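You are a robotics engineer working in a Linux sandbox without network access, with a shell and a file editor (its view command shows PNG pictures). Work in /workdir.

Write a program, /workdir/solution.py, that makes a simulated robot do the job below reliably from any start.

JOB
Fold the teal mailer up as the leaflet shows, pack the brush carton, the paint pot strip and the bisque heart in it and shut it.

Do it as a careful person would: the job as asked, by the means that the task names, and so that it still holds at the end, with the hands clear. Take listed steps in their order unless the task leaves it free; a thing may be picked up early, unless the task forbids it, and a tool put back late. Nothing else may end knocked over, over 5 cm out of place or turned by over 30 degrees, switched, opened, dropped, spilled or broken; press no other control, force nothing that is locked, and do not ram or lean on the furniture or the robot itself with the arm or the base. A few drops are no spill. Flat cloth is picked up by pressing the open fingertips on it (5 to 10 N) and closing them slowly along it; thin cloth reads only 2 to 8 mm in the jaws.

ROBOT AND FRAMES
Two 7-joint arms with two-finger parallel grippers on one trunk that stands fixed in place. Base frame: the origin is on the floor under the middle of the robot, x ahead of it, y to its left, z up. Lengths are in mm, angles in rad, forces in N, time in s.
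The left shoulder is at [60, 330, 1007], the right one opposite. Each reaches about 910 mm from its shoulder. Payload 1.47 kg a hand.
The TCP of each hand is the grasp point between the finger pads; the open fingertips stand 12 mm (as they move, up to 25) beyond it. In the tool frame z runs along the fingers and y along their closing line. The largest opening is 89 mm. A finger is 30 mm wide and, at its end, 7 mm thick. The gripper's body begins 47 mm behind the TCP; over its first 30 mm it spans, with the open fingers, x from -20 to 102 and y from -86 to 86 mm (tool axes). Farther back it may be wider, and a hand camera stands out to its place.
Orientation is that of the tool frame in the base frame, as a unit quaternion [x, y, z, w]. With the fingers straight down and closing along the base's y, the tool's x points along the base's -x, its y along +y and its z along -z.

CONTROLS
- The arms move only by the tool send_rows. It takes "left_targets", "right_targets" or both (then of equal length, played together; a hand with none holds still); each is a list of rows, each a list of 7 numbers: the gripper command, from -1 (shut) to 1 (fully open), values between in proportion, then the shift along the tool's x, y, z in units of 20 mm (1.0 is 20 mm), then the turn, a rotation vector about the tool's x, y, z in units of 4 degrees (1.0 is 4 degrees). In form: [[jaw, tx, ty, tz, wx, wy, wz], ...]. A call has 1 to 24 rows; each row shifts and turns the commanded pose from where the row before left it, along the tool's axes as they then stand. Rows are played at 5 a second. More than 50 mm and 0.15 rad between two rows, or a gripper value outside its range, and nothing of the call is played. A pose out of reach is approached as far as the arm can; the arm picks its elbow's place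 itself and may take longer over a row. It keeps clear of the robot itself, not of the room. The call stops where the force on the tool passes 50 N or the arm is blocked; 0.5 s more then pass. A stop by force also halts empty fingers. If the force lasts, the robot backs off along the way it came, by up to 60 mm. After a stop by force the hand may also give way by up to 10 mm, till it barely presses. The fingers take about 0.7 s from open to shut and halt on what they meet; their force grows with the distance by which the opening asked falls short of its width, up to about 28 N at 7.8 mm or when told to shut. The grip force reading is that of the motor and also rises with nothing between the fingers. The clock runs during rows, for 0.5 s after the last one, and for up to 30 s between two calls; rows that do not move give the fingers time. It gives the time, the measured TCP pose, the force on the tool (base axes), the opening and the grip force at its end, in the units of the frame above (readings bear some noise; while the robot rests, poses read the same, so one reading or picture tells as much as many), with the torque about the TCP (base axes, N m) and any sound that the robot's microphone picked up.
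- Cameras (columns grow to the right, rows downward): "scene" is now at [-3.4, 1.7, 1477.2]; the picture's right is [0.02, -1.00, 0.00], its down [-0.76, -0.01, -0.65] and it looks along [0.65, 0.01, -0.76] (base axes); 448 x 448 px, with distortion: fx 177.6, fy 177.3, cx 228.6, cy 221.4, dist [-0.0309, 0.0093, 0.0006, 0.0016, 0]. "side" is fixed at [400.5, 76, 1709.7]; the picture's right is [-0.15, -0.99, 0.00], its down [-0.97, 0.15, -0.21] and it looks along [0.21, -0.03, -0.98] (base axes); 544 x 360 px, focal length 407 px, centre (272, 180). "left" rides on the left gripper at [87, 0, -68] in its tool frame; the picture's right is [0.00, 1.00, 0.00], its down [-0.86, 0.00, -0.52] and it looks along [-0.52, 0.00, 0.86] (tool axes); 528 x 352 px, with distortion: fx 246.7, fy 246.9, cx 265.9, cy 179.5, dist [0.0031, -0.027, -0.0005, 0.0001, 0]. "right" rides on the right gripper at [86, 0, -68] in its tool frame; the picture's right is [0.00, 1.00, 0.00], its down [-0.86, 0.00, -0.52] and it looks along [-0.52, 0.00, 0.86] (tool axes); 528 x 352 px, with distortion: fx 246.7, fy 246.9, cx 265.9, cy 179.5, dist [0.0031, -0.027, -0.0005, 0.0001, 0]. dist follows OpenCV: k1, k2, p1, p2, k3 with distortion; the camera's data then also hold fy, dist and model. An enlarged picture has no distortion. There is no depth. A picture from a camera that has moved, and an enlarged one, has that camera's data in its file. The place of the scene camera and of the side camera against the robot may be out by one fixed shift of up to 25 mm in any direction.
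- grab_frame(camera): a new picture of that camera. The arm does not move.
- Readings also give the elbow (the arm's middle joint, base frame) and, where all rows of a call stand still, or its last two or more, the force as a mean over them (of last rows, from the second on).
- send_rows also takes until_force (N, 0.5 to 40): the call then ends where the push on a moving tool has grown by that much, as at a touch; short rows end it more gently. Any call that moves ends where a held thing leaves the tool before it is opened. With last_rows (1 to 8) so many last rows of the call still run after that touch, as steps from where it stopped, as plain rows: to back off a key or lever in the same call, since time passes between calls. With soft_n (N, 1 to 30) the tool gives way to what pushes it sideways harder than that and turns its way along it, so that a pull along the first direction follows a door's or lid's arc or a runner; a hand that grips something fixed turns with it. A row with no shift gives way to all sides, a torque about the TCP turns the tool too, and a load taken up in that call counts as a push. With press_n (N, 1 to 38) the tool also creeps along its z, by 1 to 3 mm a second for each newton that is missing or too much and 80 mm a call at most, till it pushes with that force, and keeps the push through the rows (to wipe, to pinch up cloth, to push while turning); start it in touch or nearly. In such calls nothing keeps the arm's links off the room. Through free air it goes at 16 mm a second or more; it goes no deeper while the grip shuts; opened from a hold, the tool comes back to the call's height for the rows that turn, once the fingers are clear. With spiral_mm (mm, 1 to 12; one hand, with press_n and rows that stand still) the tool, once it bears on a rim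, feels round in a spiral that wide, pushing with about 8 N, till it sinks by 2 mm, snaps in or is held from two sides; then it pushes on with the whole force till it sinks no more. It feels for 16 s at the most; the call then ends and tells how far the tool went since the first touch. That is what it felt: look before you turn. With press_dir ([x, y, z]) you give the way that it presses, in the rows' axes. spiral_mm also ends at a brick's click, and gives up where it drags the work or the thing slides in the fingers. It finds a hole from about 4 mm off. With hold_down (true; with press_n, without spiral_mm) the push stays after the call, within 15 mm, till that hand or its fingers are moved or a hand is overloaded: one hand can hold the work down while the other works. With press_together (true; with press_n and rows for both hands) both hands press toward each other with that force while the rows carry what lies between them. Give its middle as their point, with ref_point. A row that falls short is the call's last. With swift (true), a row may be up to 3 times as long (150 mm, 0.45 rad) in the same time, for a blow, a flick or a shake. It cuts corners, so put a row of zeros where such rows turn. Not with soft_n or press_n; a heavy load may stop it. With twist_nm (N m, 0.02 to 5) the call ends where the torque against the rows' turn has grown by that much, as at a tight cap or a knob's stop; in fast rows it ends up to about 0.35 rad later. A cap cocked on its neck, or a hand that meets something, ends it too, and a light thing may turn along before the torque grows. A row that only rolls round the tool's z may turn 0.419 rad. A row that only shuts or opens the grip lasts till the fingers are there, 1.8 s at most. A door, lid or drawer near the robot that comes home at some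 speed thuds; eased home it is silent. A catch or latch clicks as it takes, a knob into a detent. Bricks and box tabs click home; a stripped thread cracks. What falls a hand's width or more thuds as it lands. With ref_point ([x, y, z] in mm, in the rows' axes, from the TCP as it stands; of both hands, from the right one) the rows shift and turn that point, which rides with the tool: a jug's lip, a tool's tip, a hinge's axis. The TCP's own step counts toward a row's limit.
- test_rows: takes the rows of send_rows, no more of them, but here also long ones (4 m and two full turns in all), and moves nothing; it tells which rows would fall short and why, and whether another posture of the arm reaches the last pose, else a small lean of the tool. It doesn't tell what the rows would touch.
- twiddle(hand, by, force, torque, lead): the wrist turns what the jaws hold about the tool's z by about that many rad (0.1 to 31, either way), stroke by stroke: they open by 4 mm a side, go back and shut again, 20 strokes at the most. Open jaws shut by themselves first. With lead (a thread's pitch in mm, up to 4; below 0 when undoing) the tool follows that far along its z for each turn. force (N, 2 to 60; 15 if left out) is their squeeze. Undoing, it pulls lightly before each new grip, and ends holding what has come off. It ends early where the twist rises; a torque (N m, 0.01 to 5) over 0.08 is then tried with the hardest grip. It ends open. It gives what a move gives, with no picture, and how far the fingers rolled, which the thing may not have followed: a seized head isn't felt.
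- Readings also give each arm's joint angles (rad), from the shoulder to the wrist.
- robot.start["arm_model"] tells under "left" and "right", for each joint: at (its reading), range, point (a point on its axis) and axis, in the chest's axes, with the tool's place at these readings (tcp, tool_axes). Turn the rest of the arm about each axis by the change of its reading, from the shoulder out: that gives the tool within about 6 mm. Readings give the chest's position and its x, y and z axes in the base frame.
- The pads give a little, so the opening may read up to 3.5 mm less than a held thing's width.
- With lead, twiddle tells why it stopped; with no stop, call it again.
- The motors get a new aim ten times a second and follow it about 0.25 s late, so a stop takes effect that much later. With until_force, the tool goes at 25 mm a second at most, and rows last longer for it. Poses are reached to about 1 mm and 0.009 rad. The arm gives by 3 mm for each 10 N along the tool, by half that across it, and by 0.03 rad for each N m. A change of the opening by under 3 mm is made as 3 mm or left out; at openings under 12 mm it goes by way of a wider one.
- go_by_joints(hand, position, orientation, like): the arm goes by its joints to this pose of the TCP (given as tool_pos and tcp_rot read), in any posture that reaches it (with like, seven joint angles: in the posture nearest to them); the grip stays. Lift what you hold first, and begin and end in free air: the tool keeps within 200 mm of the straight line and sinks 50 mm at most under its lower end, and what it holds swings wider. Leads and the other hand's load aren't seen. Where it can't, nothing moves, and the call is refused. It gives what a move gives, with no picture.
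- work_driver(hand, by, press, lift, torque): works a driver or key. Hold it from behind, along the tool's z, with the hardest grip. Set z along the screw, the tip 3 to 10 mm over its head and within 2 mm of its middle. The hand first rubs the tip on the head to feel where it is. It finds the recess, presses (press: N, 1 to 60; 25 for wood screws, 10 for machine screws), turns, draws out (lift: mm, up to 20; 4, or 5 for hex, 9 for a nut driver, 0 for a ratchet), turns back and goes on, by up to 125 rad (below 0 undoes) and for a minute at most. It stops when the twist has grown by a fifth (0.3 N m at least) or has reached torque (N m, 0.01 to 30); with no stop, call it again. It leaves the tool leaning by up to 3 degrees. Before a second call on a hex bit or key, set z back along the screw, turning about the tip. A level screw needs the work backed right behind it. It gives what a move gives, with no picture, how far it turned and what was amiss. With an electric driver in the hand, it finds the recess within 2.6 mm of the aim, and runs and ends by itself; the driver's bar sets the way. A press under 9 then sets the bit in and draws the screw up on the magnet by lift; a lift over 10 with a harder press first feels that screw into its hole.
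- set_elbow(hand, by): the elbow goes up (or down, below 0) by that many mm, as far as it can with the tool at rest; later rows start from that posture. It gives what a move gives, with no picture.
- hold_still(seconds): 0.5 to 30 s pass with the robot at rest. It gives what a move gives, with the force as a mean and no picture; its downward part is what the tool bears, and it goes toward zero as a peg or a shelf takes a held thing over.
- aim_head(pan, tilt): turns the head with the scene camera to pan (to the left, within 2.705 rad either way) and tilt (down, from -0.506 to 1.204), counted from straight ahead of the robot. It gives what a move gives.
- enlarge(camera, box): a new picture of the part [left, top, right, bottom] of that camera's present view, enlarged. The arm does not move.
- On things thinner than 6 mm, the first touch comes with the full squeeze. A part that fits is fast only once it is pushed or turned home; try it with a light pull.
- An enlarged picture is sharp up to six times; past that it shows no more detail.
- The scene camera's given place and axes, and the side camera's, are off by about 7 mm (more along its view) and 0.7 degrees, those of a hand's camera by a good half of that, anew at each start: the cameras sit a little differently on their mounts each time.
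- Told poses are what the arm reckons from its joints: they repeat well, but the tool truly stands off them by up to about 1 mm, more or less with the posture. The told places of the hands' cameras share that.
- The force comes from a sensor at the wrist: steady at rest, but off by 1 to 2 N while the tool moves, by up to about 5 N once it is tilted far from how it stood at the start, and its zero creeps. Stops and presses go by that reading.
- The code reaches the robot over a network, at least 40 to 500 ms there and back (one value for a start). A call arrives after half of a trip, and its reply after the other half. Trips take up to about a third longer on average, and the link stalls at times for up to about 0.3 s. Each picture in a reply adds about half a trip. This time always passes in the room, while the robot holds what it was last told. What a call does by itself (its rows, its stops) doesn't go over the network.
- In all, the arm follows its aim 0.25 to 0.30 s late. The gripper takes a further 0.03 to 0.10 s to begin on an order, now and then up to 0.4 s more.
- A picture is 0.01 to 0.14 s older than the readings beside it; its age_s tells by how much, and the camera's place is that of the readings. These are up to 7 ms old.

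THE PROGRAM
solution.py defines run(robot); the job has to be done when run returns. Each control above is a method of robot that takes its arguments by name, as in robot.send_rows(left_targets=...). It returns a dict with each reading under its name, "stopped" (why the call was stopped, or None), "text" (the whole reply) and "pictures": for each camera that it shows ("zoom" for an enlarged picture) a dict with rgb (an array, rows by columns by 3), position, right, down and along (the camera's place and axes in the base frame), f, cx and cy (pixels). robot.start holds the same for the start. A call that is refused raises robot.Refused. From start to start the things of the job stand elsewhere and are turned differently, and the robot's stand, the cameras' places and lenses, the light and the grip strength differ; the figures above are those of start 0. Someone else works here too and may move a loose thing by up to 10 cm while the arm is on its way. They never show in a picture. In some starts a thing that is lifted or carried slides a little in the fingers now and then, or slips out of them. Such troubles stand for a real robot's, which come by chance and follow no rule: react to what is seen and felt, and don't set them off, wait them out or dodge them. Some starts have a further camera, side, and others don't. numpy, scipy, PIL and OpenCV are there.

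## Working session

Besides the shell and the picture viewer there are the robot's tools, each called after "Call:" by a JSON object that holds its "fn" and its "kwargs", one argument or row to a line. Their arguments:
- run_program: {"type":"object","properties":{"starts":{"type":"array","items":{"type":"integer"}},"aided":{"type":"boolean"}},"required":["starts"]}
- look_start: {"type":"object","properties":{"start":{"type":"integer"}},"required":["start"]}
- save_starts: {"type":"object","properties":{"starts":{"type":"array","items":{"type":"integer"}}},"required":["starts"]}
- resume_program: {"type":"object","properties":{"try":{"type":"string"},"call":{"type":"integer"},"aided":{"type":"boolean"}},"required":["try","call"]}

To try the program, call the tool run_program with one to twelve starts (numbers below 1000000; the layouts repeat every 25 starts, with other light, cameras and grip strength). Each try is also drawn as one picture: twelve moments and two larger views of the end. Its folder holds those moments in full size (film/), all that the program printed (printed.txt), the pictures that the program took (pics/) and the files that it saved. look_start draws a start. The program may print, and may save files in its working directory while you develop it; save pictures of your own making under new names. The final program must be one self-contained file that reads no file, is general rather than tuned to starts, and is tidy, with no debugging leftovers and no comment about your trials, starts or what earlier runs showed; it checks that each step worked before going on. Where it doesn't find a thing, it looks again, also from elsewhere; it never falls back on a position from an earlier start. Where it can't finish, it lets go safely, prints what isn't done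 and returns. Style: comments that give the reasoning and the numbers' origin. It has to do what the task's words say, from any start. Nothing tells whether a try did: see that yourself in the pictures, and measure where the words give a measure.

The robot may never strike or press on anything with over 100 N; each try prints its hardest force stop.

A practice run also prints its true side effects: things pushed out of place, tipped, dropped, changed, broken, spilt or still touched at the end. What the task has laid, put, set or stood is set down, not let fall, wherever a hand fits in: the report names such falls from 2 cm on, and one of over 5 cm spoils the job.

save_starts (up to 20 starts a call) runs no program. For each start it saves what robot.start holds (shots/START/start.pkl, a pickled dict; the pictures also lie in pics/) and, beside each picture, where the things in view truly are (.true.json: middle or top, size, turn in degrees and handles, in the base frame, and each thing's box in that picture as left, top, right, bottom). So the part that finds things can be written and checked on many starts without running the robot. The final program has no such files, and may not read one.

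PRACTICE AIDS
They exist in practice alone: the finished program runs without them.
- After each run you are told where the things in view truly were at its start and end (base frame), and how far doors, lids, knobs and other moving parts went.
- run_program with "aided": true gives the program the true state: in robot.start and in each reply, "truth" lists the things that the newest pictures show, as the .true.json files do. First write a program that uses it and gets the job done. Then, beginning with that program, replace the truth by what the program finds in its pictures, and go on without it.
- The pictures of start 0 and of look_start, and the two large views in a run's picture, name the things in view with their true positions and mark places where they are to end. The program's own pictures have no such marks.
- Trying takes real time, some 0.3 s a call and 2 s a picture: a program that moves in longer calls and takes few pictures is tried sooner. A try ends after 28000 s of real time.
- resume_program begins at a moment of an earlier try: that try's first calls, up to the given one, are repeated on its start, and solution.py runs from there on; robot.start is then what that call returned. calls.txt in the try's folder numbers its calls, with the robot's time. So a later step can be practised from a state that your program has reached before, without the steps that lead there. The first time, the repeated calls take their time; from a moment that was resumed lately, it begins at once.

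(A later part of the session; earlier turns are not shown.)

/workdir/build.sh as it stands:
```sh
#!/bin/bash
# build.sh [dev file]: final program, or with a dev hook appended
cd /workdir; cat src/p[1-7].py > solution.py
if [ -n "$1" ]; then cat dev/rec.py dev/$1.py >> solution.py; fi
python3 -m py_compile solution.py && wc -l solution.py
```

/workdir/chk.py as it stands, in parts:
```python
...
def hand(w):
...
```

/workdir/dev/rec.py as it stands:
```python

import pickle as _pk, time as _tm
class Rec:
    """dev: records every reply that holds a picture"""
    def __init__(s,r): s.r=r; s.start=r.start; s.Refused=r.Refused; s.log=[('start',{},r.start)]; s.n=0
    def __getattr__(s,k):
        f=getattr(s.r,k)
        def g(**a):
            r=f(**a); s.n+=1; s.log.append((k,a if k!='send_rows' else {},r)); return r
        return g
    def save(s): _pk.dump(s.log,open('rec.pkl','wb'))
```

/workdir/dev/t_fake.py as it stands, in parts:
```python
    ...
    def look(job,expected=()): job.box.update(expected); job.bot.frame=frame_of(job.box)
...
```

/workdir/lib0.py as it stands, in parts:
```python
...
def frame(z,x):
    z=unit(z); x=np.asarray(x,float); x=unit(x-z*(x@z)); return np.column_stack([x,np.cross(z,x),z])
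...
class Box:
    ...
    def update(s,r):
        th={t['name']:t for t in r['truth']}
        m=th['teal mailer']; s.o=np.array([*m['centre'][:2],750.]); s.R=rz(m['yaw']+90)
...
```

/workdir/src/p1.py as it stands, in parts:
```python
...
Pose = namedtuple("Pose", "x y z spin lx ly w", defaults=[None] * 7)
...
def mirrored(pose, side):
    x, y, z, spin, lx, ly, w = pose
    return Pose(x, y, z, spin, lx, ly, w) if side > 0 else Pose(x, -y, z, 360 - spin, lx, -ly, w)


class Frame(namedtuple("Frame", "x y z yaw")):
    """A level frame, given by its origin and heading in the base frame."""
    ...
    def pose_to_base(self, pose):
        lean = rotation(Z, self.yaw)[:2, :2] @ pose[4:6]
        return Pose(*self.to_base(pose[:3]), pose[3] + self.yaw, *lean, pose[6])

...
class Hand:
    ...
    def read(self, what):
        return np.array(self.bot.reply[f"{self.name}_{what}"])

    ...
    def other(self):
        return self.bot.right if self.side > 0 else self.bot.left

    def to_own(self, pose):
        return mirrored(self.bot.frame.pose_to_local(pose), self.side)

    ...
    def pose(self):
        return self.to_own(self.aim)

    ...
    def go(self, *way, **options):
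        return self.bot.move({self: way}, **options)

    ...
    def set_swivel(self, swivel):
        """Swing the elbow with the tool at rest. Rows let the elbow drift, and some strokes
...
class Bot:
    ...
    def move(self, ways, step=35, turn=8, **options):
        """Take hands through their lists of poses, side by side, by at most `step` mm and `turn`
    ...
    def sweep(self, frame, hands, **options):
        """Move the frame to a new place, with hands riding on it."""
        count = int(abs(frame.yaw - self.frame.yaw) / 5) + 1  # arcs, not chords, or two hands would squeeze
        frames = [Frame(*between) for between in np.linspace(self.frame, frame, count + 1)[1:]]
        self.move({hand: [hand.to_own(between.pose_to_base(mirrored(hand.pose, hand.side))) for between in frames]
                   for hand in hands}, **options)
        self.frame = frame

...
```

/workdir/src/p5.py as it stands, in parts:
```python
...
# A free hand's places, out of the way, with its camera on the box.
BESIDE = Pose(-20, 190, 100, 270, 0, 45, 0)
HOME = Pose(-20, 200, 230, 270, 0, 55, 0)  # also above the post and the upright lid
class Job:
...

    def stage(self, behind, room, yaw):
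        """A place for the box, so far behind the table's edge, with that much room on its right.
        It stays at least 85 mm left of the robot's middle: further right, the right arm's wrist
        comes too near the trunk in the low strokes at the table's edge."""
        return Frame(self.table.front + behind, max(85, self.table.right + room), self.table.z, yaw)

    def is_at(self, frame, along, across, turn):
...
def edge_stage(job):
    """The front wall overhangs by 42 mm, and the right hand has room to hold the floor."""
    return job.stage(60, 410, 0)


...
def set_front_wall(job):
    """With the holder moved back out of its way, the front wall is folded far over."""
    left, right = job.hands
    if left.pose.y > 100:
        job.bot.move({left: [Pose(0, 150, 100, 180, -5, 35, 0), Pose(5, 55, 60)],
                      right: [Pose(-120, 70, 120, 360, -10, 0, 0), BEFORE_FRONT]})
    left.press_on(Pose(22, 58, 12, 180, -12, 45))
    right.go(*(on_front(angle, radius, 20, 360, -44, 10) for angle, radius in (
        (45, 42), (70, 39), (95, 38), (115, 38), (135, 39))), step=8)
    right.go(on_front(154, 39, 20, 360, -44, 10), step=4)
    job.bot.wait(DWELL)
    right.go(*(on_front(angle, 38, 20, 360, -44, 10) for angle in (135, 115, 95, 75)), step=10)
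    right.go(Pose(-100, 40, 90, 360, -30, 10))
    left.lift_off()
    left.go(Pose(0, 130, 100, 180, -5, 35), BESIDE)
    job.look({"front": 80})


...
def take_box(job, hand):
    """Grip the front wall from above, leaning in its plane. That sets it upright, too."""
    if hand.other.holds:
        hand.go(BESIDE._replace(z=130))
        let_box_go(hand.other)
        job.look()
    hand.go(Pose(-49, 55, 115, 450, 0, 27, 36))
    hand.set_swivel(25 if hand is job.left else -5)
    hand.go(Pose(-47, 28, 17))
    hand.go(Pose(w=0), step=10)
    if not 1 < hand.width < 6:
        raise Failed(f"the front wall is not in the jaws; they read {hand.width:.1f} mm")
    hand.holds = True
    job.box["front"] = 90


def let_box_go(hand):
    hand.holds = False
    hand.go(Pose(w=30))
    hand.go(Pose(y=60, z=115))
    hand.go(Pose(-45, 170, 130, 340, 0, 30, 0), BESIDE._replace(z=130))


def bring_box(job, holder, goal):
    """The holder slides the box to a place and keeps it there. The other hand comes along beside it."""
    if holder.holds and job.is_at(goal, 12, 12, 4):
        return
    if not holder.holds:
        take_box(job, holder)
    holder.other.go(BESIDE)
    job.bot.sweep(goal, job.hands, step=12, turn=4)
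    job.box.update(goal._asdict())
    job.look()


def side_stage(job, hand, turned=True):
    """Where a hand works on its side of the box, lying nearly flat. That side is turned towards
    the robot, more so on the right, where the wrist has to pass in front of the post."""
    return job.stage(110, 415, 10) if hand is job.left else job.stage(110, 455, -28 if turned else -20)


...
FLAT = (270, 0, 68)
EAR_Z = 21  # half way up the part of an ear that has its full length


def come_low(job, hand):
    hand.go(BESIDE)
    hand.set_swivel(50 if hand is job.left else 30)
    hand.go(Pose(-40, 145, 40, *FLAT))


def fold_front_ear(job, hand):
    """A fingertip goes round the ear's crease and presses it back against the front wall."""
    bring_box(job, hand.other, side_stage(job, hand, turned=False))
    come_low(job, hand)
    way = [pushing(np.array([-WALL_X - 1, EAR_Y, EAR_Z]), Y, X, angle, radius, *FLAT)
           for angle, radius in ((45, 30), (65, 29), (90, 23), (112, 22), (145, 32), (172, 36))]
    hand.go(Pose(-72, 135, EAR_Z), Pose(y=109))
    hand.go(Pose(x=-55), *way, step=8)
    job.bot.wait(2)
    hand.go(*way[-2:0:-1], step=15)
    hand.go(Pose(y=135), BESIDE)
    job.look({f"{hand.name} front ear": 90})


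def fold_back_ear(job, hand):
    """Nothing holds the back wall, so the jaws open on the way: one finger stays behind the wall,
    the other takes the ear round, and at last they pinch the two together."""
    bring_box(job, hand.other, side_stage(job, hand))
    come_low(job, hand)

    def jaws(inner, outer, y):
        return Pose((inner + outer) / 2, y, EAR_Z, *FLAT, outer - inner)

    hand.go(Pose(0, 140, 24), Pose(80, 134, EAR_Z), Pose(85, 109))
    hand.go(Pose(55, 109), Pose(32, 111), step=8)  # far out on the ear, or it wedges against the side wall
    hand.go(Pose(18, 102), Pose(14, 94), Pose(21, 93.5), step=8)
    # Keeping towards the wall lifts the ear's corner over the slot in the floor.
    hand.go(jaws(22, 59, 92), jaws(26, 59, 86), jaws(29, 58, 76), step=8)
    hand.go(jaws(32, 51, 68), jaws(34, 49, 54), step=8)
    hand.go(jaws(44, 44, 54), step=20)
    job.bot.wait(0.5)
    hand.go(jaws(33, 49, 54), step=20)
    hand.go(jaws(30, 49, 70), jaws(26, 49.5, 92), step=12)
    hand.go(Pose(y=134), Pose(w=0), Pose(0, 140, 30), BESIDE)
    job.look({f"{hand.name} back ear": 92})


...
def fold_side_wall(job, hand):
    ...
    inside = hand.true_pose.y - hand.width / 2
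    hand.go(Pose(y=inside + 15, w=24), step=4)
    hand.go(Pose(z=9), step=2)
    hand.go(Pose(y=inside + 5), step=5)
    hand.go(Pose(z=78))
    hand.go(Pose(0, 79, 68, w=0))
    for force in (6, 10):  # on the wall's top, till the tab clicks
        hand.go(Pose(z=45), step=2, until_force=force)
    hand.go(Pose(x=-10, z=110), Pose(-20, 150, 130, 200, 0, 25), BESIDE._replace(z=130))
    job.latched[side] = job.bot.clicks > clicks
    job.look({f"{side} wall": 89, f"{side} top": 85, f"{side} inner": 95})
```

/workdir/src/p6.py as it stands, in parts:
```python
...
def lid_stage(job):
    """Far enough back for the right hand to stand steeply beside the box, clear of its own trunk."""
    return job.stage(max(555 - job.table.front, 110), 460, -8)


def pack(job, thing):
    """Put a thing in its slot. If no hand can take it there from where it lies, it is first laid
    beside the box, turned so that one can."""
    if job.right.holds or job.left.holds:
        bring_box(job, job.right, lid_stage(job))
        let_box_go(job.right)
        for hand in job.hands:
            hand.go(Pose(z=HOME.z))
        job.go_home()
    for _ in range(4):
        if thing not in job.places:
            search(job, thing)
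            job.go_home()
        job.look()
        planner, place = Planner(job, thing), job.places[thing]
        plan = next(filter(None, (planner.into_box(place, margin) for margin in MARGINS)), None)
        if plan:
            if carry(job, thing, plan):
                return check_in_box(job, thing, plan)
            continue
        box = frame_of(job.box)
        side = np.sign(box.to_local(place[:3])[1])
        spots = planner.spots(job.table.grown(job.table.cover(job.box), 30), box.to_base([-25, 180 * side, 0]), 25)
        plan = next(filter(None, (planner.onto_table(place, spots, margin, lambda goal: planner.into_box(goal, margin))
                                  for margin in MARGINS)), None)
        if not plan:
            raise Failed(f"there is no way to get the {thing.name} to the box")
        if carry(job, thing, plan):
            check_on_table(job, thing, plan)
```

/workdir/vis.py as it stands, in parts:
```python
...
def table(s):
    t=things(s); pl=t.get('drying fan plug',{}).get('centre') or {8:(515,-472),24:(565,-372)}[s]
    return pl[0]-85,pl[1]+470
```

```bash
cd /workdir; wc steps.py lib1.py; cat steps.py | cut -c1-220
```

```text
  224   784 15501 steps.py
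  160   866 11528 lib1.py
  384  1650 27029 total
def cage(B,edge,yt=None):
    B.aid(); o0,y0=B.o.copy(),B.yaw
    B.move(left=(106.5,114,120,450,0,0,0),right=(106.5,-114,120,-90,0,0,0),turn=8); B.elbow('left',0); B.elbow('right',0)
    B.move(left=(_,_,8),right=(_,_,8))
    for h in('left','right'):
        B.H(h,_,_,-4,until_force=2,step=2); B.say('touch',h[0])
    zl,zr=B.at('left')[2],B.at('right')[2]
    o1=np.array([edge+60,o0[1] if yt is None else yt,750.])
    n=int(max(abs(y0)/5,np.linalg.norm(o1-o0)/15))+1
    W={'left':[],'right':[]}
    for k in np.arange(1,n+1)/n:
        for h,g,sp,z in(('left',1,450,zl),('right',-1,-90,zr)):
            p=rz(-y0)@(k*(o1-o0))+rz(-k*y0)@[106.5,114*g,z+0.3]
            W[h].append((*p,sp-k*y0))
    B.move(**W,step=3,turn=1.2); B.say('dragged')
    B.move(left=(_,_,60),right=(_,_,60)); B.aid(); B.say('up'); print(B.o,B.yaw)
def hold(B,h,q,n=28):
    B.H(h,*q[:2],q[2]+12,*q[3:]); B.H(h,_,_,q[2]-12,until_force=15,step=3); B.press(h,n); B.say('hold',h[0])
def angle(B,h,g):
    P=TIPPTS[:4]@orient(*B.at(h)[3:6]).T+B.meas(h); x=g*P[:,0]-45.5; z=P[:,2]-1.5
    return np.degrees(np.arctan2(z,x)+np.arcsin(1.5/np.hypot(x,z))).max()
def over(B,h,g,goal,w):
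    a=goal
    for i in range(4):
        B.H(h,*wall(a,*w,g=g),step=3,c=1); B.snap(h); got=angle(B,h,g); B.say(f'cmd {a:.0f} got {got:.0f}',h[0])
        if got>goal-1.5: break
        a+=goal-got
def back1(B):
    B.move(left=(152,170,70,270,0,45,0),right=(-107,-25,40,180,0,0,0),turn=8); B.elbow('left',50); B.elbow('right',25)
    B.R(_,_,6,c=1); B.R(_,_,-8,step=2,c=1); B.L(152,150,24,270,0,72,c=1); q0=(152,60,24,270,0,72); B.L(*q0,c=1); B.say('under')
    B.R(_,_,8,step=3,c=1); B.say('rest')
    way=[wall(a,107,60,*w) for a,w in((35,(248,6,83)),(45,(240,10,83)),(57,(228,14,81)),(70,(217,18,77)),(90,(205,20,72)),(105,(200,20,67)),(120,(200,18,60)),(140,(200,14,50)))]
    B.L(*way[0],step=8,turn=4,c=1); B.say('raised')
    B.R((_,_,45),(-18,-10,55,180,-58,-18)); hold(B,'right',(-18,-10,22))
    B.L(*way[1:],step=12,c=1); B.snap('left'); B.say('B1')
    B.L(*way[-2:0:-1],step=20,c=1); B.exp(B=66,lw=3)
    B.L((_,170),(135,170,70,360,10,35),(118,140,42,360,22,33),(110,40,42),turn=8); B.snap('left'); B.say('free'); B.aid()
def back2(B,goal=152):
    B.L(*[wall(*w) for w in[(70,50,38,360,22,33),(95,48,35,360,20,30),(115,46,30,360,12,25),(135,46,25,360,5,20)]],step=8,c=1); B.snap('left'); B.say('B135')
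    B.L(*wall(160,46,25,360,0,20),step=4,c=1); B.still(5); B.snap('left'); B.say('over')
    B.L(*[wall(a,46,30,360,l,25) for a,l in((135,5),(115,12),(95,20),(75,23))],step=10,c=1); B.exp(B=88)
    B.L((95,70,70,360,15,30),(110,200,90)); let(B,'right'); B.R(-60,-20,70,180,-30,-10); B.snap('left'); B.say('free'); B.aid()
def let(B,h):
    B.H(h,_,_,B.at(h)[2]+22,c=1,step=12); B.sync(h)
def front1(B):
    B.move(left=(60,220,100,270,0,35),right=(-90,-70,120,180,-10,0),turn=8); B.elbow('left',55); B.elbow('right',20)
    B.move(left=[(-5,190,100,180,-5,35),(-5,45,50)],right=[(-120,-70,120,0,-10,0),(-125,-30,50,0,-42,-10)],turn=8); hold(B,'left',(-5,45,12))
    B.R((-123,-30,-30),(-98,-30,-30))
    w=(-30,0,-44,-10)
    B.R(*[wall(a,r,*w,g=-1) for a,r in[(-8,51),(10,50),(30,48),(50,44),(75,39),(100,38)]],step=8,c=1); B.snap('right'); B.say('F1'); print(B.last['right_joint angles'])
    B.R(*[wall(a,r,*w,g=-1) for a,r in((75,39),(50,42),(30,44))],step=15,c=1); B.exp(F=52); let(B,'left'); B.snap('right'); B.say('free'); B.aid()
def front2(B,goal=152):
    hold(B,'left',(22,58,12,180,-12,45)); w=(-20,0,-44,-10)
    B.R(*[wall(a,r,*w,g=-1) for a,r in((45,42),(70,39),(95,38),(115,38),(135,39))],step=8,c=1); B.snap('right'); B.say('F135')
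    B.R(*wall(154,39,*w,g=-1),step=4,c=1); B.still(5); B.snap('right'); B.say('over')
    B.R(*[wall(a,38,*w,g=-1) for a in(135,115,95,75)],step=10,c=1); B.exp(F=88)
    B.R(-100,-40,90,0,-30,-10); let(B,'left'); B.L(0,130,100,180,-5,35); B.snap('right'); B.say('free'); B.aid()
HS={1:'left',-1:'right'}
def sp(s,a): return a if s>0 else 360-a
def grab(B,s):
    h=HS[s]; w=(sp(s,450),0,27*s)
    B.H(h,-49,55*s,115,*w,36,turn=8); B.elbow(h,25 if s>0 else -5); B.H(h,-47,28*s,17); B.H(h,*[_]*6,0,step=10,c=1); B.snap(h); B.say(f'grab w{B.last[h+"_grip_width"]}',h[0])
def carry(B,s,x,y,yaw):
    h=HS[s]; q=B.at(h); q[0]=-45.5; B.o=np.array([x,y,750.]); B.yaw=yaw
    B.H(h,*q,step=12,turn=4,c=1); B.snap(h); B.say('carried',h[0])
def drop(B,s):
    h=HS[s]; B.H(h,*[_]*6,30,c=1); B.H(h,_,60*s,115); B.H(h,-45,170*s,130,sp(s,340),0,30*s,0,turn=8)
def ear(B,s,g,over):
    h=HS[s]; w=(sp(s,270),0,68*s)
    def P(e,r,d=0):
        t=np.radians(e); n=np.array([g*np.cos(t),s*np.sin(t),0])
        return touch(np.array([g*(46.5+d-r*np.sin(t)),s*(80+r*np.cos(t)),21])+1.5*n,n,*w)
    B.H(h,(-72,135*s,21),(-72,109*s,21))
    def Q(e,x):
        a,b=np.array(P(e,0)),np.array(P(e,1)); return tuple(a+(b-a)*(x-a[0])/(b[0]-a[0]))
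    way=[P(45,32),Q(65,18),Q(78,14),Q(80,21),Q(90,24),Q(105,26),Q(125,27),Q(145,27.5),P(165,32,over/2),P(172,36,over)] if g>0 else [P(45,30),P(65,29),P(90,23),P(112,22),P(145,32,over/2),P(172,36,over)]
    B.H(h,(55*g,109*s),*way[:1],step=8,c=1); B.snap(h); B.say('e45')
    if g>0: B.H(h,*way[1:4],step=8,c=1); B.snap(h); B.say('e82')
    B.H(h,*way[4 if g>0 else 1:],step=8,c=1); B.still(1.5); B.snap(h); B.say('e')
    B.H(h,*way[-2:0:-1],c=1,step=15); B.exp(**{h[0]+'fb'[g>0]+'e':90}); B.H(h,_,135*s); B.snap(h); B.say('free',h[0])
def bear(B,s):
    h=HS[s]; w=(sp(s,270),0,68*s)
    def J(i,o,y): return ((i+o)/2,y*s,21,*w,o-i)
    def go(*q,step=8):
        for k in range(3):
            if not B.H(h,*q,step=step,c=1)['stopped']: break
    B.H(h,(0,140*s,24,*w,0),(80,134*s,21),(85,109*s,21))
    go((55,109*s),(32,111*s)); B.snap(h); B.say('e45')
    go((18,102*s),(14,94*s),(21,93.5*s)); B.snap(h); B.say('e80')
    go(J(22,59,92),J(26,59,86),J(29,58,76)); B.snap(h); B.say('e115')
    go(J(32,51,68)); go(J(34,49,54)); B.snap(h); B.say('e160')
    go(J(44,44,54),step=20); B.snap(h); B.say(f'pinch w{B.last[h+"_grip_width"]}'); B.exp(**{h[0]+'be':95})
    go(J(33,49,54),step=20); go(J(30,49,70),J(26,49.5,92),step=12); B.H(h,(_,134*s),(_,_,_,_,_,_,0)); B.snap(h); B.say('free',h[0])
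def ears(B,s,x,y,yb,yf):
    h=HS[s]; carry(B,-s,x,y,yf)
    B.H(h,-20,170*s,110,sp(s,270),0,40*s,0,turn=8); B.elbow(h,50 if s>0 else 30); B.H(h,-40,145*s,40,_,_,68*s,turn=8)
    ear(B,s,-1,0)
    if yb!=yf: carry(B,-s,x,y,yb)
    bear(B,s)
    B.H(h,(0,140*s,30),(-20,190*s,100,_,_,45*s))
def nudge(B,s):
    h=HS[s]; B.exp(B=72)
    B.H(h,(0,150*s,40,sp(s,270),0,68*s,0),(88,150*s,24),(88,64*s)); B.H(h,52.5,step=8,c=1); B.snap(h); B.say('nudged',h[0]); B.exp(B=87); B.H(h,75,step=12,c=1)
    B.H(h,(_,150*s),(0,190*s,100,_,_,45*s)); B.snap(h); B.say('back')
def side(B,s,X=-8):
    h=HS[s]; o=HS[-s]; q=tuple(B.at(o)[:6])
    def P(a,r,l):
        t=np.radians(a); n=np.array([0,s*np.sin(t),-np.cos(t)])
        return touch(np.array([X,s*(83.2+r*np.cos(t)),1.5+r*np.sin(t)])+1.5*n,n,180,0,l*s)
    B.H(h,-20,190*s,100,sp(s,270),0,45*s,0,turn=8); B.elbow(h,55 if s>0 else 35)
    B.H(h,(X,215*s,90,180,0,45*s,0),(X,225*s,30,180,0,52*s),turn=8)
    B.H(o,*swing(q,(0,-83.2*s,0),(s,0,0),14),step=5,turn=3,c=1); B.snap(h); B.say('rolled')
    B.H(h,X,176*s,18,c=1,step=15)
    B.move(**{o:q,h:P(25,100,52)},step=5,turn=2,c=1); B.snap(h); B.say('o25')
    B.H(h,P(45,98,54),P(60,96,55),P(75,95,55),P(88,94,55),step=8,c=1); B.snap(h); B.say('o88')
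    def J(I,O,w=None):
        d=np.subtract(O,I); c=np.add(O,I)/2
        return (X,c[0]*s,c[1],180,0,s*np.degrees(np.arctan2(-d[1],d[0])),np.hypot(*d) if w is None else w)
    for I,O in(((88,92),(117,51)),((66,91),(93,50)),((53,78),(85.5,46)),((45,60),(85,42)),((47,43),(85,36)),((54,28),(85,28)),((56,19),(85.5,19)),((67,19),(85,19))):
        for k in range(3):
            if not B.H(h,*J(I,O),step=5,turn=4,c=1)['stopped']: break
    B.H(h,_,80*s,_,_,_,_,0,step=30,c=1); B.snap(h); B.say(f'shut w{B.last[h+"_grip_width"]}',h[0])
    B.exp(**{h[0]+k:90 for k in'oti'}); y=abs(B.meas(h)[1])-4.6
    B.H(h,(_,s*(y+15),_,_,_,_,24),step=4,c=1); B.H(h,_,_,9,step=2,c=1); B.snap(h); B.say('wiped')
    B.H(h,_,s*(y+5),c=1,step=5); B.H(h,_,_,78)
    B.H(h,0,79*s,68,_,_,_,0)
    for n in(6,10): B.H(h,_,_,45,until_force=n,step=2,c=1); B.snap(h); B.say('press',h[0])
    B.H(h,-10,_,110); B.snap(h); B.say('free')
def walls(B,edge,yc):
    x=edge+110; yl=max(85,yc+40); yr=max(85,yc+80)
    grab(B,-1); ears(B,1,x,yl,10,10); drop(B,-1); B.snap('right'); B.aid()
    grab(B,1); ears(B,-1,x,yr,-28,-20); side(B,-1); B.R(-30,-170,130,_,0,-25); drop(B,1); B.snap('left'); B.aid()
    grab(B,-1); carry(B,-1,x,yl,10); side(B,1)
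class Lid:
    def __init__(L,b,lid):
        L.h=np.array([45.5+57.4*np.cos(np.radians(b)),0,1.5+57.4*np.sin(np.radians(b))]); L.t=90-b-lid
    def __call__(L,q):
        """q: tip state against an upright lid whose middle plane is x=0, with z from the flat blank's X"""
        p=swing((q[0],q[1],q[2]-102.9,*q[3:6]),np.zeros(3),(0,1,0),L.t)
        return (*(np.array(p[:3])+L.h),*p[3:],q[6] if len(q)>6 else 0)
U=140
def clamp(B,L,s):
    h=HS[s]; w=(sp(s,270),0,68*s)
    B.H(h,L((-5,175*s,U+90,sp(s,270),0,50*s,60)),L((-5,140*s,U+25,*w,60)),turn=8); B.H(h,L((-2,50*s,U,*w,60)))
    B.H(h,L((0,50*s,U,*w,0)),step=12,c=1); B.snap(h); B.say(f'clamp w{B.last[h+"_grip_width"]}',h[0])
def unclamp(B,L,s,w=50):
    h=HS[s]; B.H(h,*[_]*6,w,c=1); B.H(h,L((0,140*s,U+25,sp(s,270),0,68*s,w)),c=1,step=20)
def wing(B,L,s):
    h=HS[s]; w=(sp(s,270),0,68*s)
    def P(e,r):
        t=np.radians(e); n=np.array([np.cos(t),s*np.sin(t),0])
        return L(touch(np.array([-r*np.sin(t),s*(72+r*np.cos(t)),U])+1.5*n,n,*w))
    def J(i,o,y): return L((-(i+o)/2,y*s,U,*w,i-o))
    B.H(h,L((30,145*s,U+12,*w)),L((30,101*s,U+8,*w)),turn=8)
    B.H(h,L((0,101*s,U+8,*w)),P(45,24),step=8,c=1); B.snap(h); B.say('w45')
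    B.H(h,P(70,25),P(88,26),step=8,c=1); B.H(h,J(26,-8,80),step=8,c=1); B.snap(h); B.say('w90')
    for q in(J(23,-6,64),J(14,-5,52)):
        for k in range(3):
            if not B.H(h,*q,step=6,c=1)['stopped']: break
    B.H(h,*J(1.5,1.5,50),step=20,c=1); B.snap(h); B.say(f'w w{B.last[h+"_grip_width"]}'); B.exp(**{h[0]+'w':172})
def flap(B,L,s,goal):
    h=HS[s]; w=(sp(s,450),-L.t-5,15*s)
    def P(e,r):
        t=np.radians(e); n=np.array([np.cos(t),0,np.sin(t)])
        return L(touch(np.array([-r*np.sin(t),10*s,190.3+r*np.cos(t)])+1.5*n,n,*w))
    B.H(h,L((0,170*s,260,sp(s,330),-L.t,30*s)),L((42,10*s,280,*w)),L((42,10*s,220,*w)),turn=8)
    way=[P(e,r) for e,r in((45,26),(70,30),(90,32),(110,32),(130,32)) if e<goal-5]+[P(goal,32)]
    B.H(h,L((5,10*s,220,*w)),way[0],step=8,c=1); B.snap(h); B.say('t45')
    B.H(h,*way[1:],step=8,c=1); B.snap(h); B.say('t')
    B.H(h,*way[-2::-1],step=15,c=1); B.exp(T=0.56*goal); B.H(h,L((-10,10*s,270,*w))); B.snap(h); B.say('free')
def flaps(B,goal):
    B.zoom('scene',(30,0,80),130); B.note(); B.aid(); L=Lid(B.A.get('B',88),B.A.get('LID',0)); print('lid',B.A)
    if B.A.get('B',88)<85: raise SystemExit
    clamp(B,L,1); B.R(L((10,-190,U+80,90,0,-50)),turn=8); B.elbow('right',35); wing(B,L,-1); unclamp(B,L,1); wing(B,L,1); unclamp(B,L,1,60); B.exp(lw=90)
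    flap(B,L,1,goal); B.L(L((-40,170,280,450,-L.t,20))); B.zoom('scene',(30,0,80),130); B.say('flaps')
def crease(B):
    q=(1.5*-1,-50,U,90,0,-68,0)
    B.R(*[Lid(*a)(q) for a in((90,-4),(90,10),(90,25),(90,40))],step=8,turn=4,c=1); B.snap('right'); B.say('lid40','r')
    B.R(*[Lid(*a)(q) for a in((90,30),(89,22))],step=10,c=1); unclamp(B,Lid(89,22),-1,30); B.exp(rw=90,B=89,LID=22); B.R(-10,-200,170); B.zoom('scene',(30,0,80),130); B.say('free','r'); B.aid()
def release(B):
    L=Lid(89,-4); w=(90,0,-68,58); B.R(*L((-25,-50,U,*w)),c=1,step=20); B.R(*L((-22,-135,U+30,*w)),c=1,step=20); B.exp(rw=100); B.R(-10,-200,170); B.zoom('scene',(30,0,80),130); B.say('free','r'); B.aid()
def shut(B,b=89.5):
    H=np.array([45.5+57.4*np.cos(np.radians(b)),1.5+57.4*np.sin(np.radians(b))])
    def d(a): t=np.radians(a); return np.array([-np.cos(t),np.sin(t)]),np.array([np.sin(t),np.cos(t)])
    def O(phi,r=70): u,n=d(phi); return H+r*u+1.5*n
    def I(phi,f,r): u,n=d(phi-f); return H+87.4*d(phi)[0]+r*u+1.5*n
    def V(o,i): c=(o+i)/2; e=o-i; return (c[0],0,c[1],450,np.degrees(np.arctan2(-e[1],e[0])),0,np.hypot(*e))
    def W(o,l,w): return V(o,o+w*d(l)[0])
    def rep(t): B.snap('right'); B.say(t)
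    def go(*q):
        for k in range(3):
            if not B.L(*q,step=5,turn=4,c=1)['stopped']: break
    q=(0,-93.5,66,-90,0,-13)
    B.elbow('left',55); B.move(left=[(-60,150,200,450,0,10,0),(-80,25,120,450,-5,5,0)],right=[(0,-150,130,-90,0,-20,0),(0,-105,100,-90,0,-13)],turn=8); hold(B,'right',q,25)
    B.L((-76,25,48),(-70,25,35,450,-8,0)); B.L(-52,until_force=2,step=1.5,c=1); rep('front'); x=B.meas('left')[0]+13.5+47; print('dx',x); B.o=B.o+rz(B.yaw)@[x,0,0]
    B.L((-75,),(-60,5,225),(H[0]-30,0,220,450,0,0,85))
    B.L(*W(O(95)+[9,0],0,85)); B.snap('left'); B.say('over')
    go(W(O(90),2,85),W(O(72),14,85),W(O(55),27,85)); rep('55')
    for phi,f,r,ro in((55,45,35,70),(55,70,35,70),(53,92,35,68),(49,110,35,64),(43,121,35,60),(32,123,34,52),(23,114,23,46)): go(V(O(phi,ro),I(phi,f,r))); rep(f'{phi},{f}')
    go(W(O(22,46),0,62)); rep('22'); go(W(O(14,56),10,62),W(O(5),14,62)); rep('5')
    go(W(O(-3),14,62)); rep('press'); B.exp(LID=90,T=90); B.still(4); rep('dwell')
    B.L(_,_,120,step=8,c=1); rep('off'); let(B,'right'); B.R(_,-130,130); B.still(10); B.L(0,200,150); B.zoom('scene',(0,0,50),110); B.say('free')
def item(B,h,name,turn,lean,w,goal):
    keep=B.o,B.yaw
    t={t['name']:t for t in B.r.grab_frame(camera='side')['truth']+B.r.grab_frame(camera='scene')['truth']+B.r.grab_frame(camera=h)['truth']}[name] if hasattr(B,'cams') and B.cams else dict(zip(('centre','yaw'),{'b':((73
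    p=np.array([*t['centre'][:2],750.]); s=t['yaw']+turn; l=lean*az(s)[:2]
    def G(z,w): return tuple(B.box(np.array([p[0],p[1],750+z,s,*l,w])))
    B.H(h,G(110,w),turn=8); B.snap(h); B.H(h,G(30,w)); B.snap(h); B.H(h,G(5+lean/5,w),step=8); B.H(h,G(5+lean/5,0)[:6]+(w-20 if w>80 else 35,),step=30); B.say(f'picked w{B.last[h+"_grip_width"]} f{B.last[h+"_gripper_forc
    wh=B.last[h+'_grip_width']; z0=B.meas(h)[2]; dz=z0-B.at(h)[2]
    B.H(h,_,_,85-dz); B.H(h,(_,(270 if h=='left' else -270),_,270 if h=='left' else 90),(-30,_,_,180,-lean,0),(goal[0],goal[1]),turn=8); B.snap(h); B.say(f'over w{B.last[h+"_grip_width"]}',h[0])
    B.H(h,_,_,goal[2]+z0+8-dz,step=12,c=1); B.say('above',h[0]); B.H(h,_,_,goal[2]+z0-4-dz,until_force=4,step=2,c=1); B.say('down '+str(B.last['stopped']),h[0])
    B.H(h,*[_]*6,min(88.8,wh+8),step=30,c=1); B.H(h,_,_,90,step=12,c=1); B.snap(h); B.H(h,-10,(190 if h=='left' else -190),110)
def pack(B):
    item(B,'left','paint pot strip',450,0,88.8,(-23,0,3))
    item(B,'right','brush carton',-90,0,88.8,(10,0,3))
    item(B,'right','bisque heart',90,0,70,(-6,0,19))
    B.zoom('scene',(0,0,30),110); B.say('packed')
def dwelltest(B):
    B.aid(); W=lambda a,l:wall(a,46,25,360,l,25)
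    for a,t in((135,0),(135,3),(135,10),(135,30),(150,1),(150,10),(150,30)):
        B.L(W(115,12),W(135,5),W(a,3),step=8,c=1); B.snap('left'); B.say(f'at {a}','l')
        if t: B.still(t); B.snap('left'); B.say(f'after {t}','l')
        B.L(W(135,5),W(115,12),W(95,20),W(78,23),W(64,28),step=10,c=1); B.snap('left'); B.say('  released',''); B.still(5); B.snap('left'); B.say('  +5s','')
    B.still(30); B.snap('left'); B.say('  +30s','')
```

```bash
cd /workdir
python3 - <<'E'
s=open('src/p5.py').read()
def rep(a,b,n=1):
    global s
    assert s.count(a)==n,(a,s.count(a)); s=s.replace(a,b)
rep('''    def stage(self, behind, room, yaw):
        """A place for the box, so far behind the table's edge, with that much room on its right.
        It stays at least 85 mm left of the robot's middle: further right, the right arm's wrist
        comes too near the trunk in the low strokes at the table's edge."""
        return Frame(self.table.front + behind, max(85, self.table.right + room), self.table.z, yaw)
''','''    def stage(self, x, room, yaw):
        """A place for the box with that much room on its right. It stays at least 85 mm left of the
        robot's middle: further right, the right arm's wrist comes too near the trunk in low strokes."""
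        return Frame(x, max(85, self.table.right + room), self.table.z, yaw)

    def rest(self, *hands):
        """Hands go beside the box, square to the robot; that is in reach however the box is turned."""
        square = self.bot.frame._replace(yaw=0)
        self.bot.move({hand: [hand.to_own(square.pose_to_base(mirrored(BESIDE, hand.side)))] for hand in hands})
''')
rep("BESIDE = Pose(-20, 190, 100, 270, 0, 45, 0)","BESIDE = Pose(-20, 190, 110, 270, 0, 45, 0)")
rep("return job.stage(60, 410, 0)","return job.stage(job.table.front + 60, 410, 0)")
rep("""    left.go(Pose(0, 130, 100, 180, -5, 35), BESIDE)
""","""    left.go(Pose(0, 130, 100, 180, -5, 35))
    job.rest(left)
""")
rep("""        hand.go(BESIDE._replace(z=130))
        let_box_go(hand.other)
""","""        let_box_go(job, hand.other)
""")
rep('''def let_box_go(hand):
    hand.holds = False
    hand.go(Pose(w=30))
    hand.go(Pose(y=60, z=115))
    hand.go(Pose(-45, 170, 130, 340, 0, 30, 0), BESIDE._replace(z=130))
''','''def let_box_go(job, hand):
    hand.holds = False
    hand.go(Pose(w=30))
    hand.go(Pose(y=60, z=115), Pose(-65, 150, 130, 360, -10, 30, 0))
    job.rest(hand)
''')
rep('''    """The holder slides the box to a place and keeps it there. The other hand comes along beside it."""''','''    """The holder slides the box to a place and keeps it there."""''')
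rep('''    holder.other.go(BESIDE)
    job.bot.sweep(goal, job.hands, step=12, turn=4)
    job.box.update(goal._asdict())
    job.look()
''','''    job.rest(holder.other)
    job.bot.sweep(goal, [holder], step=12, turn=4)
    job.box.update(goal._asdict())
    job.rest(holder.other)
    job.look()
''')
rep('''def side_stage(job, hand, turned=True):''','''def work_depth(job):
    """Well behind the table's edge, and far enough out for the wrists to lie low beside the box."""
    return max(job.table.front + 110, 580)


def side_stage(job, hand):''')
rep("return job.stage(110, 415, 10) if hand is job.left else job.stage(110, 455, -28 if turned else -20)","return job.stage(work_depth(job), *((415, 10) if hand is job.left else (455, -24)))")
rep('''def come_low(job, hand):
    hand.go(BESIDE)
    hand.set_swivel(50 if hand is job.left else 30)
    hand.go(Pose(-40, 145, 40, *FLAT))
''','''def come_low(job, hand):
    """Get ready for the ears on a hand's side, while the other hand holds the box."""
    bring_box(job, hand.other, side_stage(job, hand))
    if hand.pose.z > BESIDE.z / 2:
        job.rest(hand)
        hand.set_swivel(50 if hand is job.left else 30)
    hand.go(LOW)
''')
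rep("EAR_Z = 21 ","LOW = Pose(-20, 145, 40, *FLAT, 0)\nEAR_Z = 21 ")
rep("    bring_box(job, hand.other, side_stage(job, hand, turned=False))\n","")
rep("    bring_box(job, hand.other, side_stage(job, hand))\n    come_low(job, hand)\n","    come_low(job, hand)\n")
rep("hand.go(Pose(y=135), BESIDE)","hand.go(Pose(y=135), LOW)")
rep("hand.go(Pose(y=134), Pose(w=0), Pose(0, 140, 30), BESIDE)","hand.go(Pose(y=134), Pose(w=0), LOW)")
rep("""    hand.go(BESIDE)
    hand.set_swivel(55 if hand is job.left else 35)
""","""    job.rest(hand)
    hand.set_swivel(55 if hand is job.left else 35)
""")
rep("""    hand.go(Pose(x=-10, z=110), Pose(-20, 150, 130, 200, 0, 25), BESIDE._replace(z=130))
""","""    hand.go(Pose(x=-10, z=110), Pose(-20, 150, 130, 200, 0, 25))
    job.rest(hand)
""")
rep('''    if hand.other.holds:
        let_box_go(job, hand.other)
''','''    if hand.other.holds:
        job.rest(hand)
        let_box_go(job, hand.other)
''')
open('src/p5.py','w').write(s)
s=open('src/p6.py').read()
rep("let_box_go(job.right)","let_box_go(job, job.right)")
rep('''    """Far enough back for the right hand to stand steeply beside the box, clear of its own trunk."""
    return job.stage(max(555 - job.table.front, 110), 460, -8)''','''    """Nearly square, for both hands lie flat beside the box at once."""
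    return job.stage(work_depth(job), 460, -2)''')
open('src/p6.py','w').write(s)
E
cat > allfake.sh <<'E'
cd /workdir; (python3 dev/t_fake.py $(seq 0 2 24) > /tmp/f0.txt 2>&1 &  python3 dev/t_fake.py $(seq 1 2 23) > /tmp/f1.txt 2>&1; wait); cat /tmp/f0.txt /tmp/f1.txt > /tmp/f.txt
E
export OMP_NUM_THREADS=1 OPENBLAS_NUM_THREADS=1; time bash allfake.sh; cut -c1-900 /tmp/f.txt
```

```text
0 E480.0 yc98.0 t=678 cpu=6 carton:r180/0>(76,-290) strip:l180/-12>(316,214) carton:r90/12>box strip:l180/-12>(100,262) strip:l90/12>box heart:r270/12>box 
      set_front_wall:273 l:TABLE=-2 | fold_side_wall:407 l:J7=0.09 | fold_side_wall:409 l:J7=0.11 | fold_side_wall:410 l:J7=0.16 | fold_side_wall:411 l:J7=0.17 | pick:167 r:POST=24 | pick:182 r:POST=24 | pick:183 r:POST=24 | pick:188 r:POST=25 | carry:210 r:POST=25 | check_in_box:263 r:UNREACH=-29 r:J4straight=0.50
2 E480.0 yc98.0 t=697 cpu=6 strip:l0/-12>(316,262) heart:r0/0>(52,-266) carton:r180/-12>(76,-98) carton:l90/12>box strip:l0/-12>(100,262) strip:l90/12>box heart:r90/12>box 
      set_front_wall:273 l:TABLE=-2 | fold_side_wall:407 l:J7=0.09 | fold_side_wall:409 l:J7=0.11 | fold_side_wall:410 l:J7=0.16 | fold_side_wall:411 l:J7=0.17 | pick:166 l:HANDS=1 | pick:167 l:HANDS=1 | pick:182 l:HANDS=4 | pick:183 l:HANDS=2 | pick:188 l:HANDS=3 | carry:210 l:HANDS=3 | carry:211 l:HANDS=1 | carry:213 l:HANDS=2 | check_in_box:263 r:UNREACH=-26 r:J4straight=0.50
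4 E430.0 yc98.0 t=639 cpu=5 strip:l0/0>(342,238) carton:r270/12>box strip:l90/12>box heart:r0/12>box 
      withdraw:154 l:J4straight=0.50 l:UNREACH=-35 | lift_back_wall:203 l:SWING=-23 | set_front_wall:273 l:TABLE=-2 | fold_side_wall:407 l:J7=0.10 | fold_side_wall:409 l:J7=0.11 | fold_side_wall:410 l:J7=0.17 | fold_side_wall:411 l:J7=0.17 | check_in_box:263 r:J4straight=0.64 | carry:211 l:J4straight=0.55
6 E430.0 yc98.0 t=649 cpu=5 strip:l0/0>(342,238) carton:r0/0>(126,-98) carton:l90/12>box strip:l90/12>box heart:r90/12>box 
      withdraw:154 l:J4straight=0.50 l:UNREACH=-37 | lift_back_wall:203 l:SWING=-24 | set_front_wall:273 l:TABLE=-2 | fold_side_wall:407 l:J7=0.10 | fold_side_wall:409 l:J7=0.11 | fold_side_wall:410 l:J7=0.17 | fold_side_wall:411 l:J7=0.17 | pick:166 l:HANDS=2 l:J7=0.17 | pick:167 l:HANDS=0 l:J7=0.17 | pick:182 l:HANDS=5 | pick:183 l:HANDS=1 | pick:188 l:HANDS=5 | carry:210 l:HANDS=0 | carry:211 l:HANDS=2 | carry:213 l:HANDS=2 | check_in_box:267 l:J7=0.02 | check_in_box:263 r:J4straight=0.64
8 E430 yc-2 t=629 cpu=4 strip:l0/0>(342,266) carton:r90/12>box strip:l270/12>box heart:r0/12>box 
      carry:216 l:J4straight=0.62 | withdraw:154 l:J4straight=0.50 | set_front_wall:273 l:TABLE=-2 | check_in_box:267 l:J7=0.07 | shut_lid:128 l:J7=0.11
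10 E430.0 yc-2.0 t=638 cpu=5 strip:l0/-12>(342,242) carton:r270/12>box strip:l270/12>box heart:r90/12>box 
      withdraw:154 l:J4straight=0.50 l:UNREACH=-24 | set_front_wall:273 l:TABLE=-2 | check_in_box:267 l:J7=0.06 | shut_lid:128 l:J7=0.11
12 E430.0 yc48.0 t=627 cpu=5 strip:l0/0>(342,240) carton:r90/12>box strip:l270/12>box heart:r90/12>box 
      withdraw:154 l:J4straight=0.50 l:UNREACH=-57 | set_front_wall:273 l:TABLE=-2 | fold_side_wall:407 l:J7=0.18 | pick:167 r:J7=0.19 | pick:182 r:J7=0.18 | pick:183 r:J7=0.18 | pick:188 r:J7=0.18 | carry:210 r:J7=0.18 | check_in_box:267 l:J7=0.02 | shut_lid:128 l:J7=0.20
14 E430.0 yc48.0 t=661 cpu=5 strip:l0/0>(342,264) carton:r90/12>box strip:l0/0>(126,264) strip:l90/12>box heart:r270/12>box 
      withdraw:154 l:J4straight=0.50 l:UNREACH=-40 | set_front_wall:273 l:TABLE=-2 | fold_side_wall:407 l:J7=0.18 | shut_lid:128 l:J7=0.20
16 E430.0 yc148.0 t=666 cpu=5 heart:r0/0>(78,-292) carton:r180/24>(126,-100) carton:l270/12>box strip:l270/12>box heart:l0/12>box 
      lift_front_wall:253 l:J7=0.19 | set_front_wall:273 l:TABLE=-2 | take_box:295 l:SWING=-21 | fold_side_wall:407 l:J7=0.02 | fold_side_wall:409 l:J7=0.03 | fold_side_wall:410 l:J7=0.08 | fold_side_wall:411 l:J7=0.09 | pick:166 l:HANDS=1 | pick:167 l:HANDS=1 | pick:182 l:HANDS=2 | pick:183 l:HANDS=2 | pick:188 l:HANDS=2 | carry:210 l:HANDS=3 | carry:211 l:HANDS=1 | carry:213 l:HANDS=2
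18 E430.0 yc-52.0 t=676 cpu=13 strip:l0/-12>(366,268) carton:r90/12>box strip:l0/-12>(318,244) strip:l90/12>box heart:r90/12>box 
      set_front_wall:273 l:TABLE=-2 | shut_lid:128 l:J7=0.11
20 E480.0 yc98.0 t=663 cpu=5 carton:r0/0>(76,-98) carton:l90/12>box strip:l0/-12>(100,262) strip:l90/12>box heart:r270/12>box 
      set_front_wall:273 l:TABLE=-2 | fold_side_wall:407 l:J7=0.09 | fold_side_wall:409 l:J7=0.11 | fold_side_wall:410 l:J7=0.16 | fold_side_wall:411 l:J7=0.17 | pick:166 l:HANDS=3 | pick:167 l:HANDS=0 | pick:182 l:HANDS=2 | pick:183 l:HANDS=2 | pick:188 l:HANDS=2 | carry:210 l:HANDS=2 | carry:211 l:HANDS=2 | carry:213 l:HANDS=2 | check_in_box:263 r:UNREACH=-32 r:J4straight=0.50
22 E430.0 yc148.0 t=693 cpu=5 strip:l0/0>(342,236) carton:r0/-12>(126,-100) carton:l270/12>box strip:l270/12>box heart:l270/12>box 
      withdraw:154 l:J4straight=0.50 l:UNREACH=-73 | drag_by_pressing:156 r:J7=0.19 | drag_by_pressing:158 r:J7=0.18 | lift_front_wall:253 l:J7=0.19 | set_front_wall:273 l:TABLE=-2 | take_box:295 l:SWING=-21 | fold_side_wall:407 l:J7=0.02 | fold_side_wall:409 l:J7=0.03 | fold_side_wall:410 l:J7=0.08 | fold_side_wall:411 l:J7=0.09 | pick:166 l:HANDS=1 l:J7=0.16 | pick:167 l:HANDS=0 l:J7=0.16 | pick:182 l:HANDS=2 | pick:183 l:HANDS=2 | pick:188 l:HANDS=2 | carry:210 l:HANDS=3 | carry:211 l:HANDS=1 | carry:213 l:HANDS=2 | check_in_box:267 l:J7=0.02 | go_home:87 l:J7=0.20
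24 E480 yc98 t=629 cpu=6 carton:r90/12>box strip:l0/24>(100,262) strip:l90/12>box heart:r270/12>box 
      set_front_wall:273 l:TABLE=-2 | fold_side_wall:407 l:J7=0.09 | fold_side_wall:409 l:J7=0.11 | fold_side_wall:410 l:J7=0.16 | fold_side_wall:411 l:J7=0.17 | check_in_box:263 r:UNREACH=-27 r:J4straight=0.50
1 E430.0 yc-2.0 t=647 cpu=5 carton:r0/0>(246,-238) carton:r90/12>box strip:l180/12>(126,266) strip:l270/12>box heart:r0/12>box 
      set_front_wall:273 l:TABLE=-2 | shut_lid:128 l:J7=0.11
3 E430.0 yc148.0 t=575 cpu=5 strip:l0/0>(342,236) carton:r0/0>(126,-100) carton:l90/12>box strip:l90/12>box   starting over, as there is no way to get the bisque heart to the box   starting over, as there is no way to get the bisque heart to the box   starting over, as there is no way to get the bisque heart to the box   starting over, as there is no way to get the bisque heart to the box   starting over, as there is no way to get the bisque heart to the box Not done: pack the bisque heart; fold the lid's flaps; shut the lid 
      withdraw:154 l:J4straight=0.50 l:UNREACH=-66 | lift_front_wall:253 l:J7=0.19 | set_front_wall:273 l:TABLE=-2 | take_box:295 l:SWING=-21 | fold_side_wall:407 l:J7=0.02 | fold_side_wall:409 l:J7=0.03 | fold_side_wall:410 l:J7=0.08 | fold_side_wall:411 l:J7=0.09 | pick:166 l:HANDS=1 l:J7=0.16 | pick:167 l:HANDS=1 l:J7=0.16 | pick:182 l:HANDS=2 | pick:183 l:HANDS=3 | pick:188 l:HANDS=3 | carry:210 l:HANDS=4 | carry:211 l:HANDS=1 | carry:213 l:HANDS=2 | check_in_box:267 l:J7=0.02 | go_home:87 l:J7=0.20
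5 E430.0 yc-2.0 t=650 cpu=5 strip:l0/-12>(342,242) carton:r90/12>box strip:l90/12>box heart:r270/12>box 
      drag_by_notches:137 r:J2sw=-0.65 r:J3=-0.09 r:J1=0.11 | drag_by_notches:138 r:J3=0.02 | drag_by_notches:140 r:J3=0.02 | drag_by_notches:143 r:J3=0.02 | drag_by_notches:144 r:J3=0.02 | drag_by_notches:146 r:J3=0.02 | lift_back_wall:202 r:J3=0.02 | lift_back_wall:204 r:J2sw=-0.36 r:J3=-1.03 r:J1=-0.09 | lift_back_wall:206 r:UNREACH=-19 r:J3=0.02 | lift_back_wall:207 r:J3=0.02 | lift_back_wall:210 r:J3=0.02 | lift_back_wall:216 r:J3=0.03 | lift_front_wall:252 r:J2sw=-0.18 r:J3=-1.51 r:J1=-0.60 | lift_front_wall:253 r:J3=0.02 | lift_front_wall:256 r:J3=0.02 r:J7=0.19 | lift_front_wall:260 r:J3=0.04 r:J7=0.19 | lift_front_wall:262 r:J3=0.04 | set_front_wall:273 l:TABLE=-2 | set_front_wall:274 r:J3=0.04 | set_front_wall:276 r:J3=0.12 | set_front_wall:278 r:J3=0.08 | set_front_wall:279 r:J3=0.07 | take_box:294 r:J3=0.02 | take_box:296 r:J3=0.02 | take_box:297 r:J3=0.02 | bring_box:318 r:J
7 E480.0 yc98.0 t=675 cpu=5 strip:l0/-12>(316,214) carton:r90/12>box strip:l0/-12>(100,262) strip:l270/12>box heart:r270/-24>(76,-98) heart:l90/12>box 
      set_front_wall:273 l:TABLE=-2 | fold_side_wall:407 l:J7=0.09 | fold_side_wall:409 l:J7=0.11 | fold_side_wall:410 l:J7=0.16 | fold_side_wall:411 l:J7=0.17 | check_in_box:263 r:UNREACH=-26 r:J4straight=0.50 | pick:166 l:HANDS=1 | pick:167 l:HANDS=1 | pick:182 l:HANDS=11 | pick:183 l:HANDS=8 | pick:188 l:HANDS=9 | carry:210 l:HANDS=6 | carry:211 l:HANDS=9 | carry:213 l:HANDS=2
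9 E430.0 yc-2.0 t=652 cpu=5 strip:l0/12>(342,242) carton:r90/12>box strip:l270/12>box heart:r0/12>box 
      pick:166 l:J7=0.16 | pick:167 l:J7=0.16 | set_front_wall:273 l:TABLE=-2 | fold_side_wall:407 l:J7=0.20 | shut_lid:128 l:J7=0.11
11 E430.0 yc48.0 t=622 cpu=5 strip:l0/0>(342,240) carton:r90/12>box strip:l270/12>box heart:r90/12>box 
      withdraw:154 l:J4straight=0.50 l:UNREACH=-59 | set_front_wall:273 l:TABLE=-2 | fold_side_wall:407 l:J7=0.18 | check_in_box:267 l:J7=0.02 | shut_lid:128 l:J7=0.20
13 E430.0 yc48.0 t=636 cpu=5 strip:l0/0>(342,240) carton:r90/12>box strip:l270/12>box heart:r270/12>box 
      withdraw:154 l:J4straight=0.50 l:UNREACH=-57 | set_front_wall:273 l:TABLE=-2 | fold_side_wall:407 l:J7=0.18 | shut_lid:128 l:J7=0.20
15 E430.0 yc98.0 t=634 cpu=5 strip:l0/0>(342,238) carton:r90/12>box strip:l270/12>box heart:r270/12>box 
      withdraw:154 l:J4straight=0.50 l:UNREACH=-32 | set_front_wall:273 l:TABLE=-2 | fold_side_wall:407 l:J7=0.10 | fold_side_wall:409 l:J7=0.11 | fold_side_wall:410 l:J7=0.17 | fold_side_wall:411 l:J7=0.17 | check_in_box:263 r:J4straight=0.63 | pick:166 l:J7=0.17 | pick:167 l:J7=0.17 | check_in_box:267 l:J7=0.02
17 E430.0 yc98.0 t=633 cpu=5 strip:l0/0>(342,238) carton:r90/12>box strip:l90/12>box heart:r180/12>box 
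      withdraw:154 l:J4straight=0.50 l:UNREACH=-34 | set_front_wall:273 l:TABLE=-2 | fold_side_wall:407 l:J7=0.10 | fold_side_wall:409 l:J7=0.11 | fold_side_wall:410 l:J7=0.17 | fold_side_wall:411 l:J7=0.17 | check_in_box:263 r:J4straight=0.63 | pick:166 l:J7=0.17 | pick:167 l:J7=0.17 | check_in_box:267 l:J7=0.02
19 E480.0 yc-2.0 t=675 cpu=5 strip:l0/-12>(316,266) carton:r90/12>box strip:l0/-12>(100,266) strip:l90/12>box heart:r0/24>(76,-94) heart:r0/12>box 
      set_front_wall:273 l:TABLE=-2 | fold_side_wall:407 l:J7=0.19 | shut_lid:128 l:J7=0.12
21 E430.0 yc48.0 t=662 cpu=5 carton:r270/-24>(126,-96) carton:r90/12>box strip:l0/0>(126,264) strip:l90/12>box heart:r270/12>box 
      set_front_wall:273 l:TABLE=-2 | fold_side_wall:407 l:J7=0.18 | shut_lid:128 l:J7=0.20
23 E430.0 yc-2.0 t=649 cpu=5 strip:l0/0>(342,266) carton:r90/12>box strip:l0/0>(126,266) strip:l90/12>box heart:r90/12>box 
      withdraw:154 l:J4straight=0.52 | set_front_wall:273 l:TABLE=-2 | pick:167 l:J4straight=0.64 | shut_lid:128 l:J7=0.11
real	1m14.891s
user	2m11.868s
sys	0m0.651s
```

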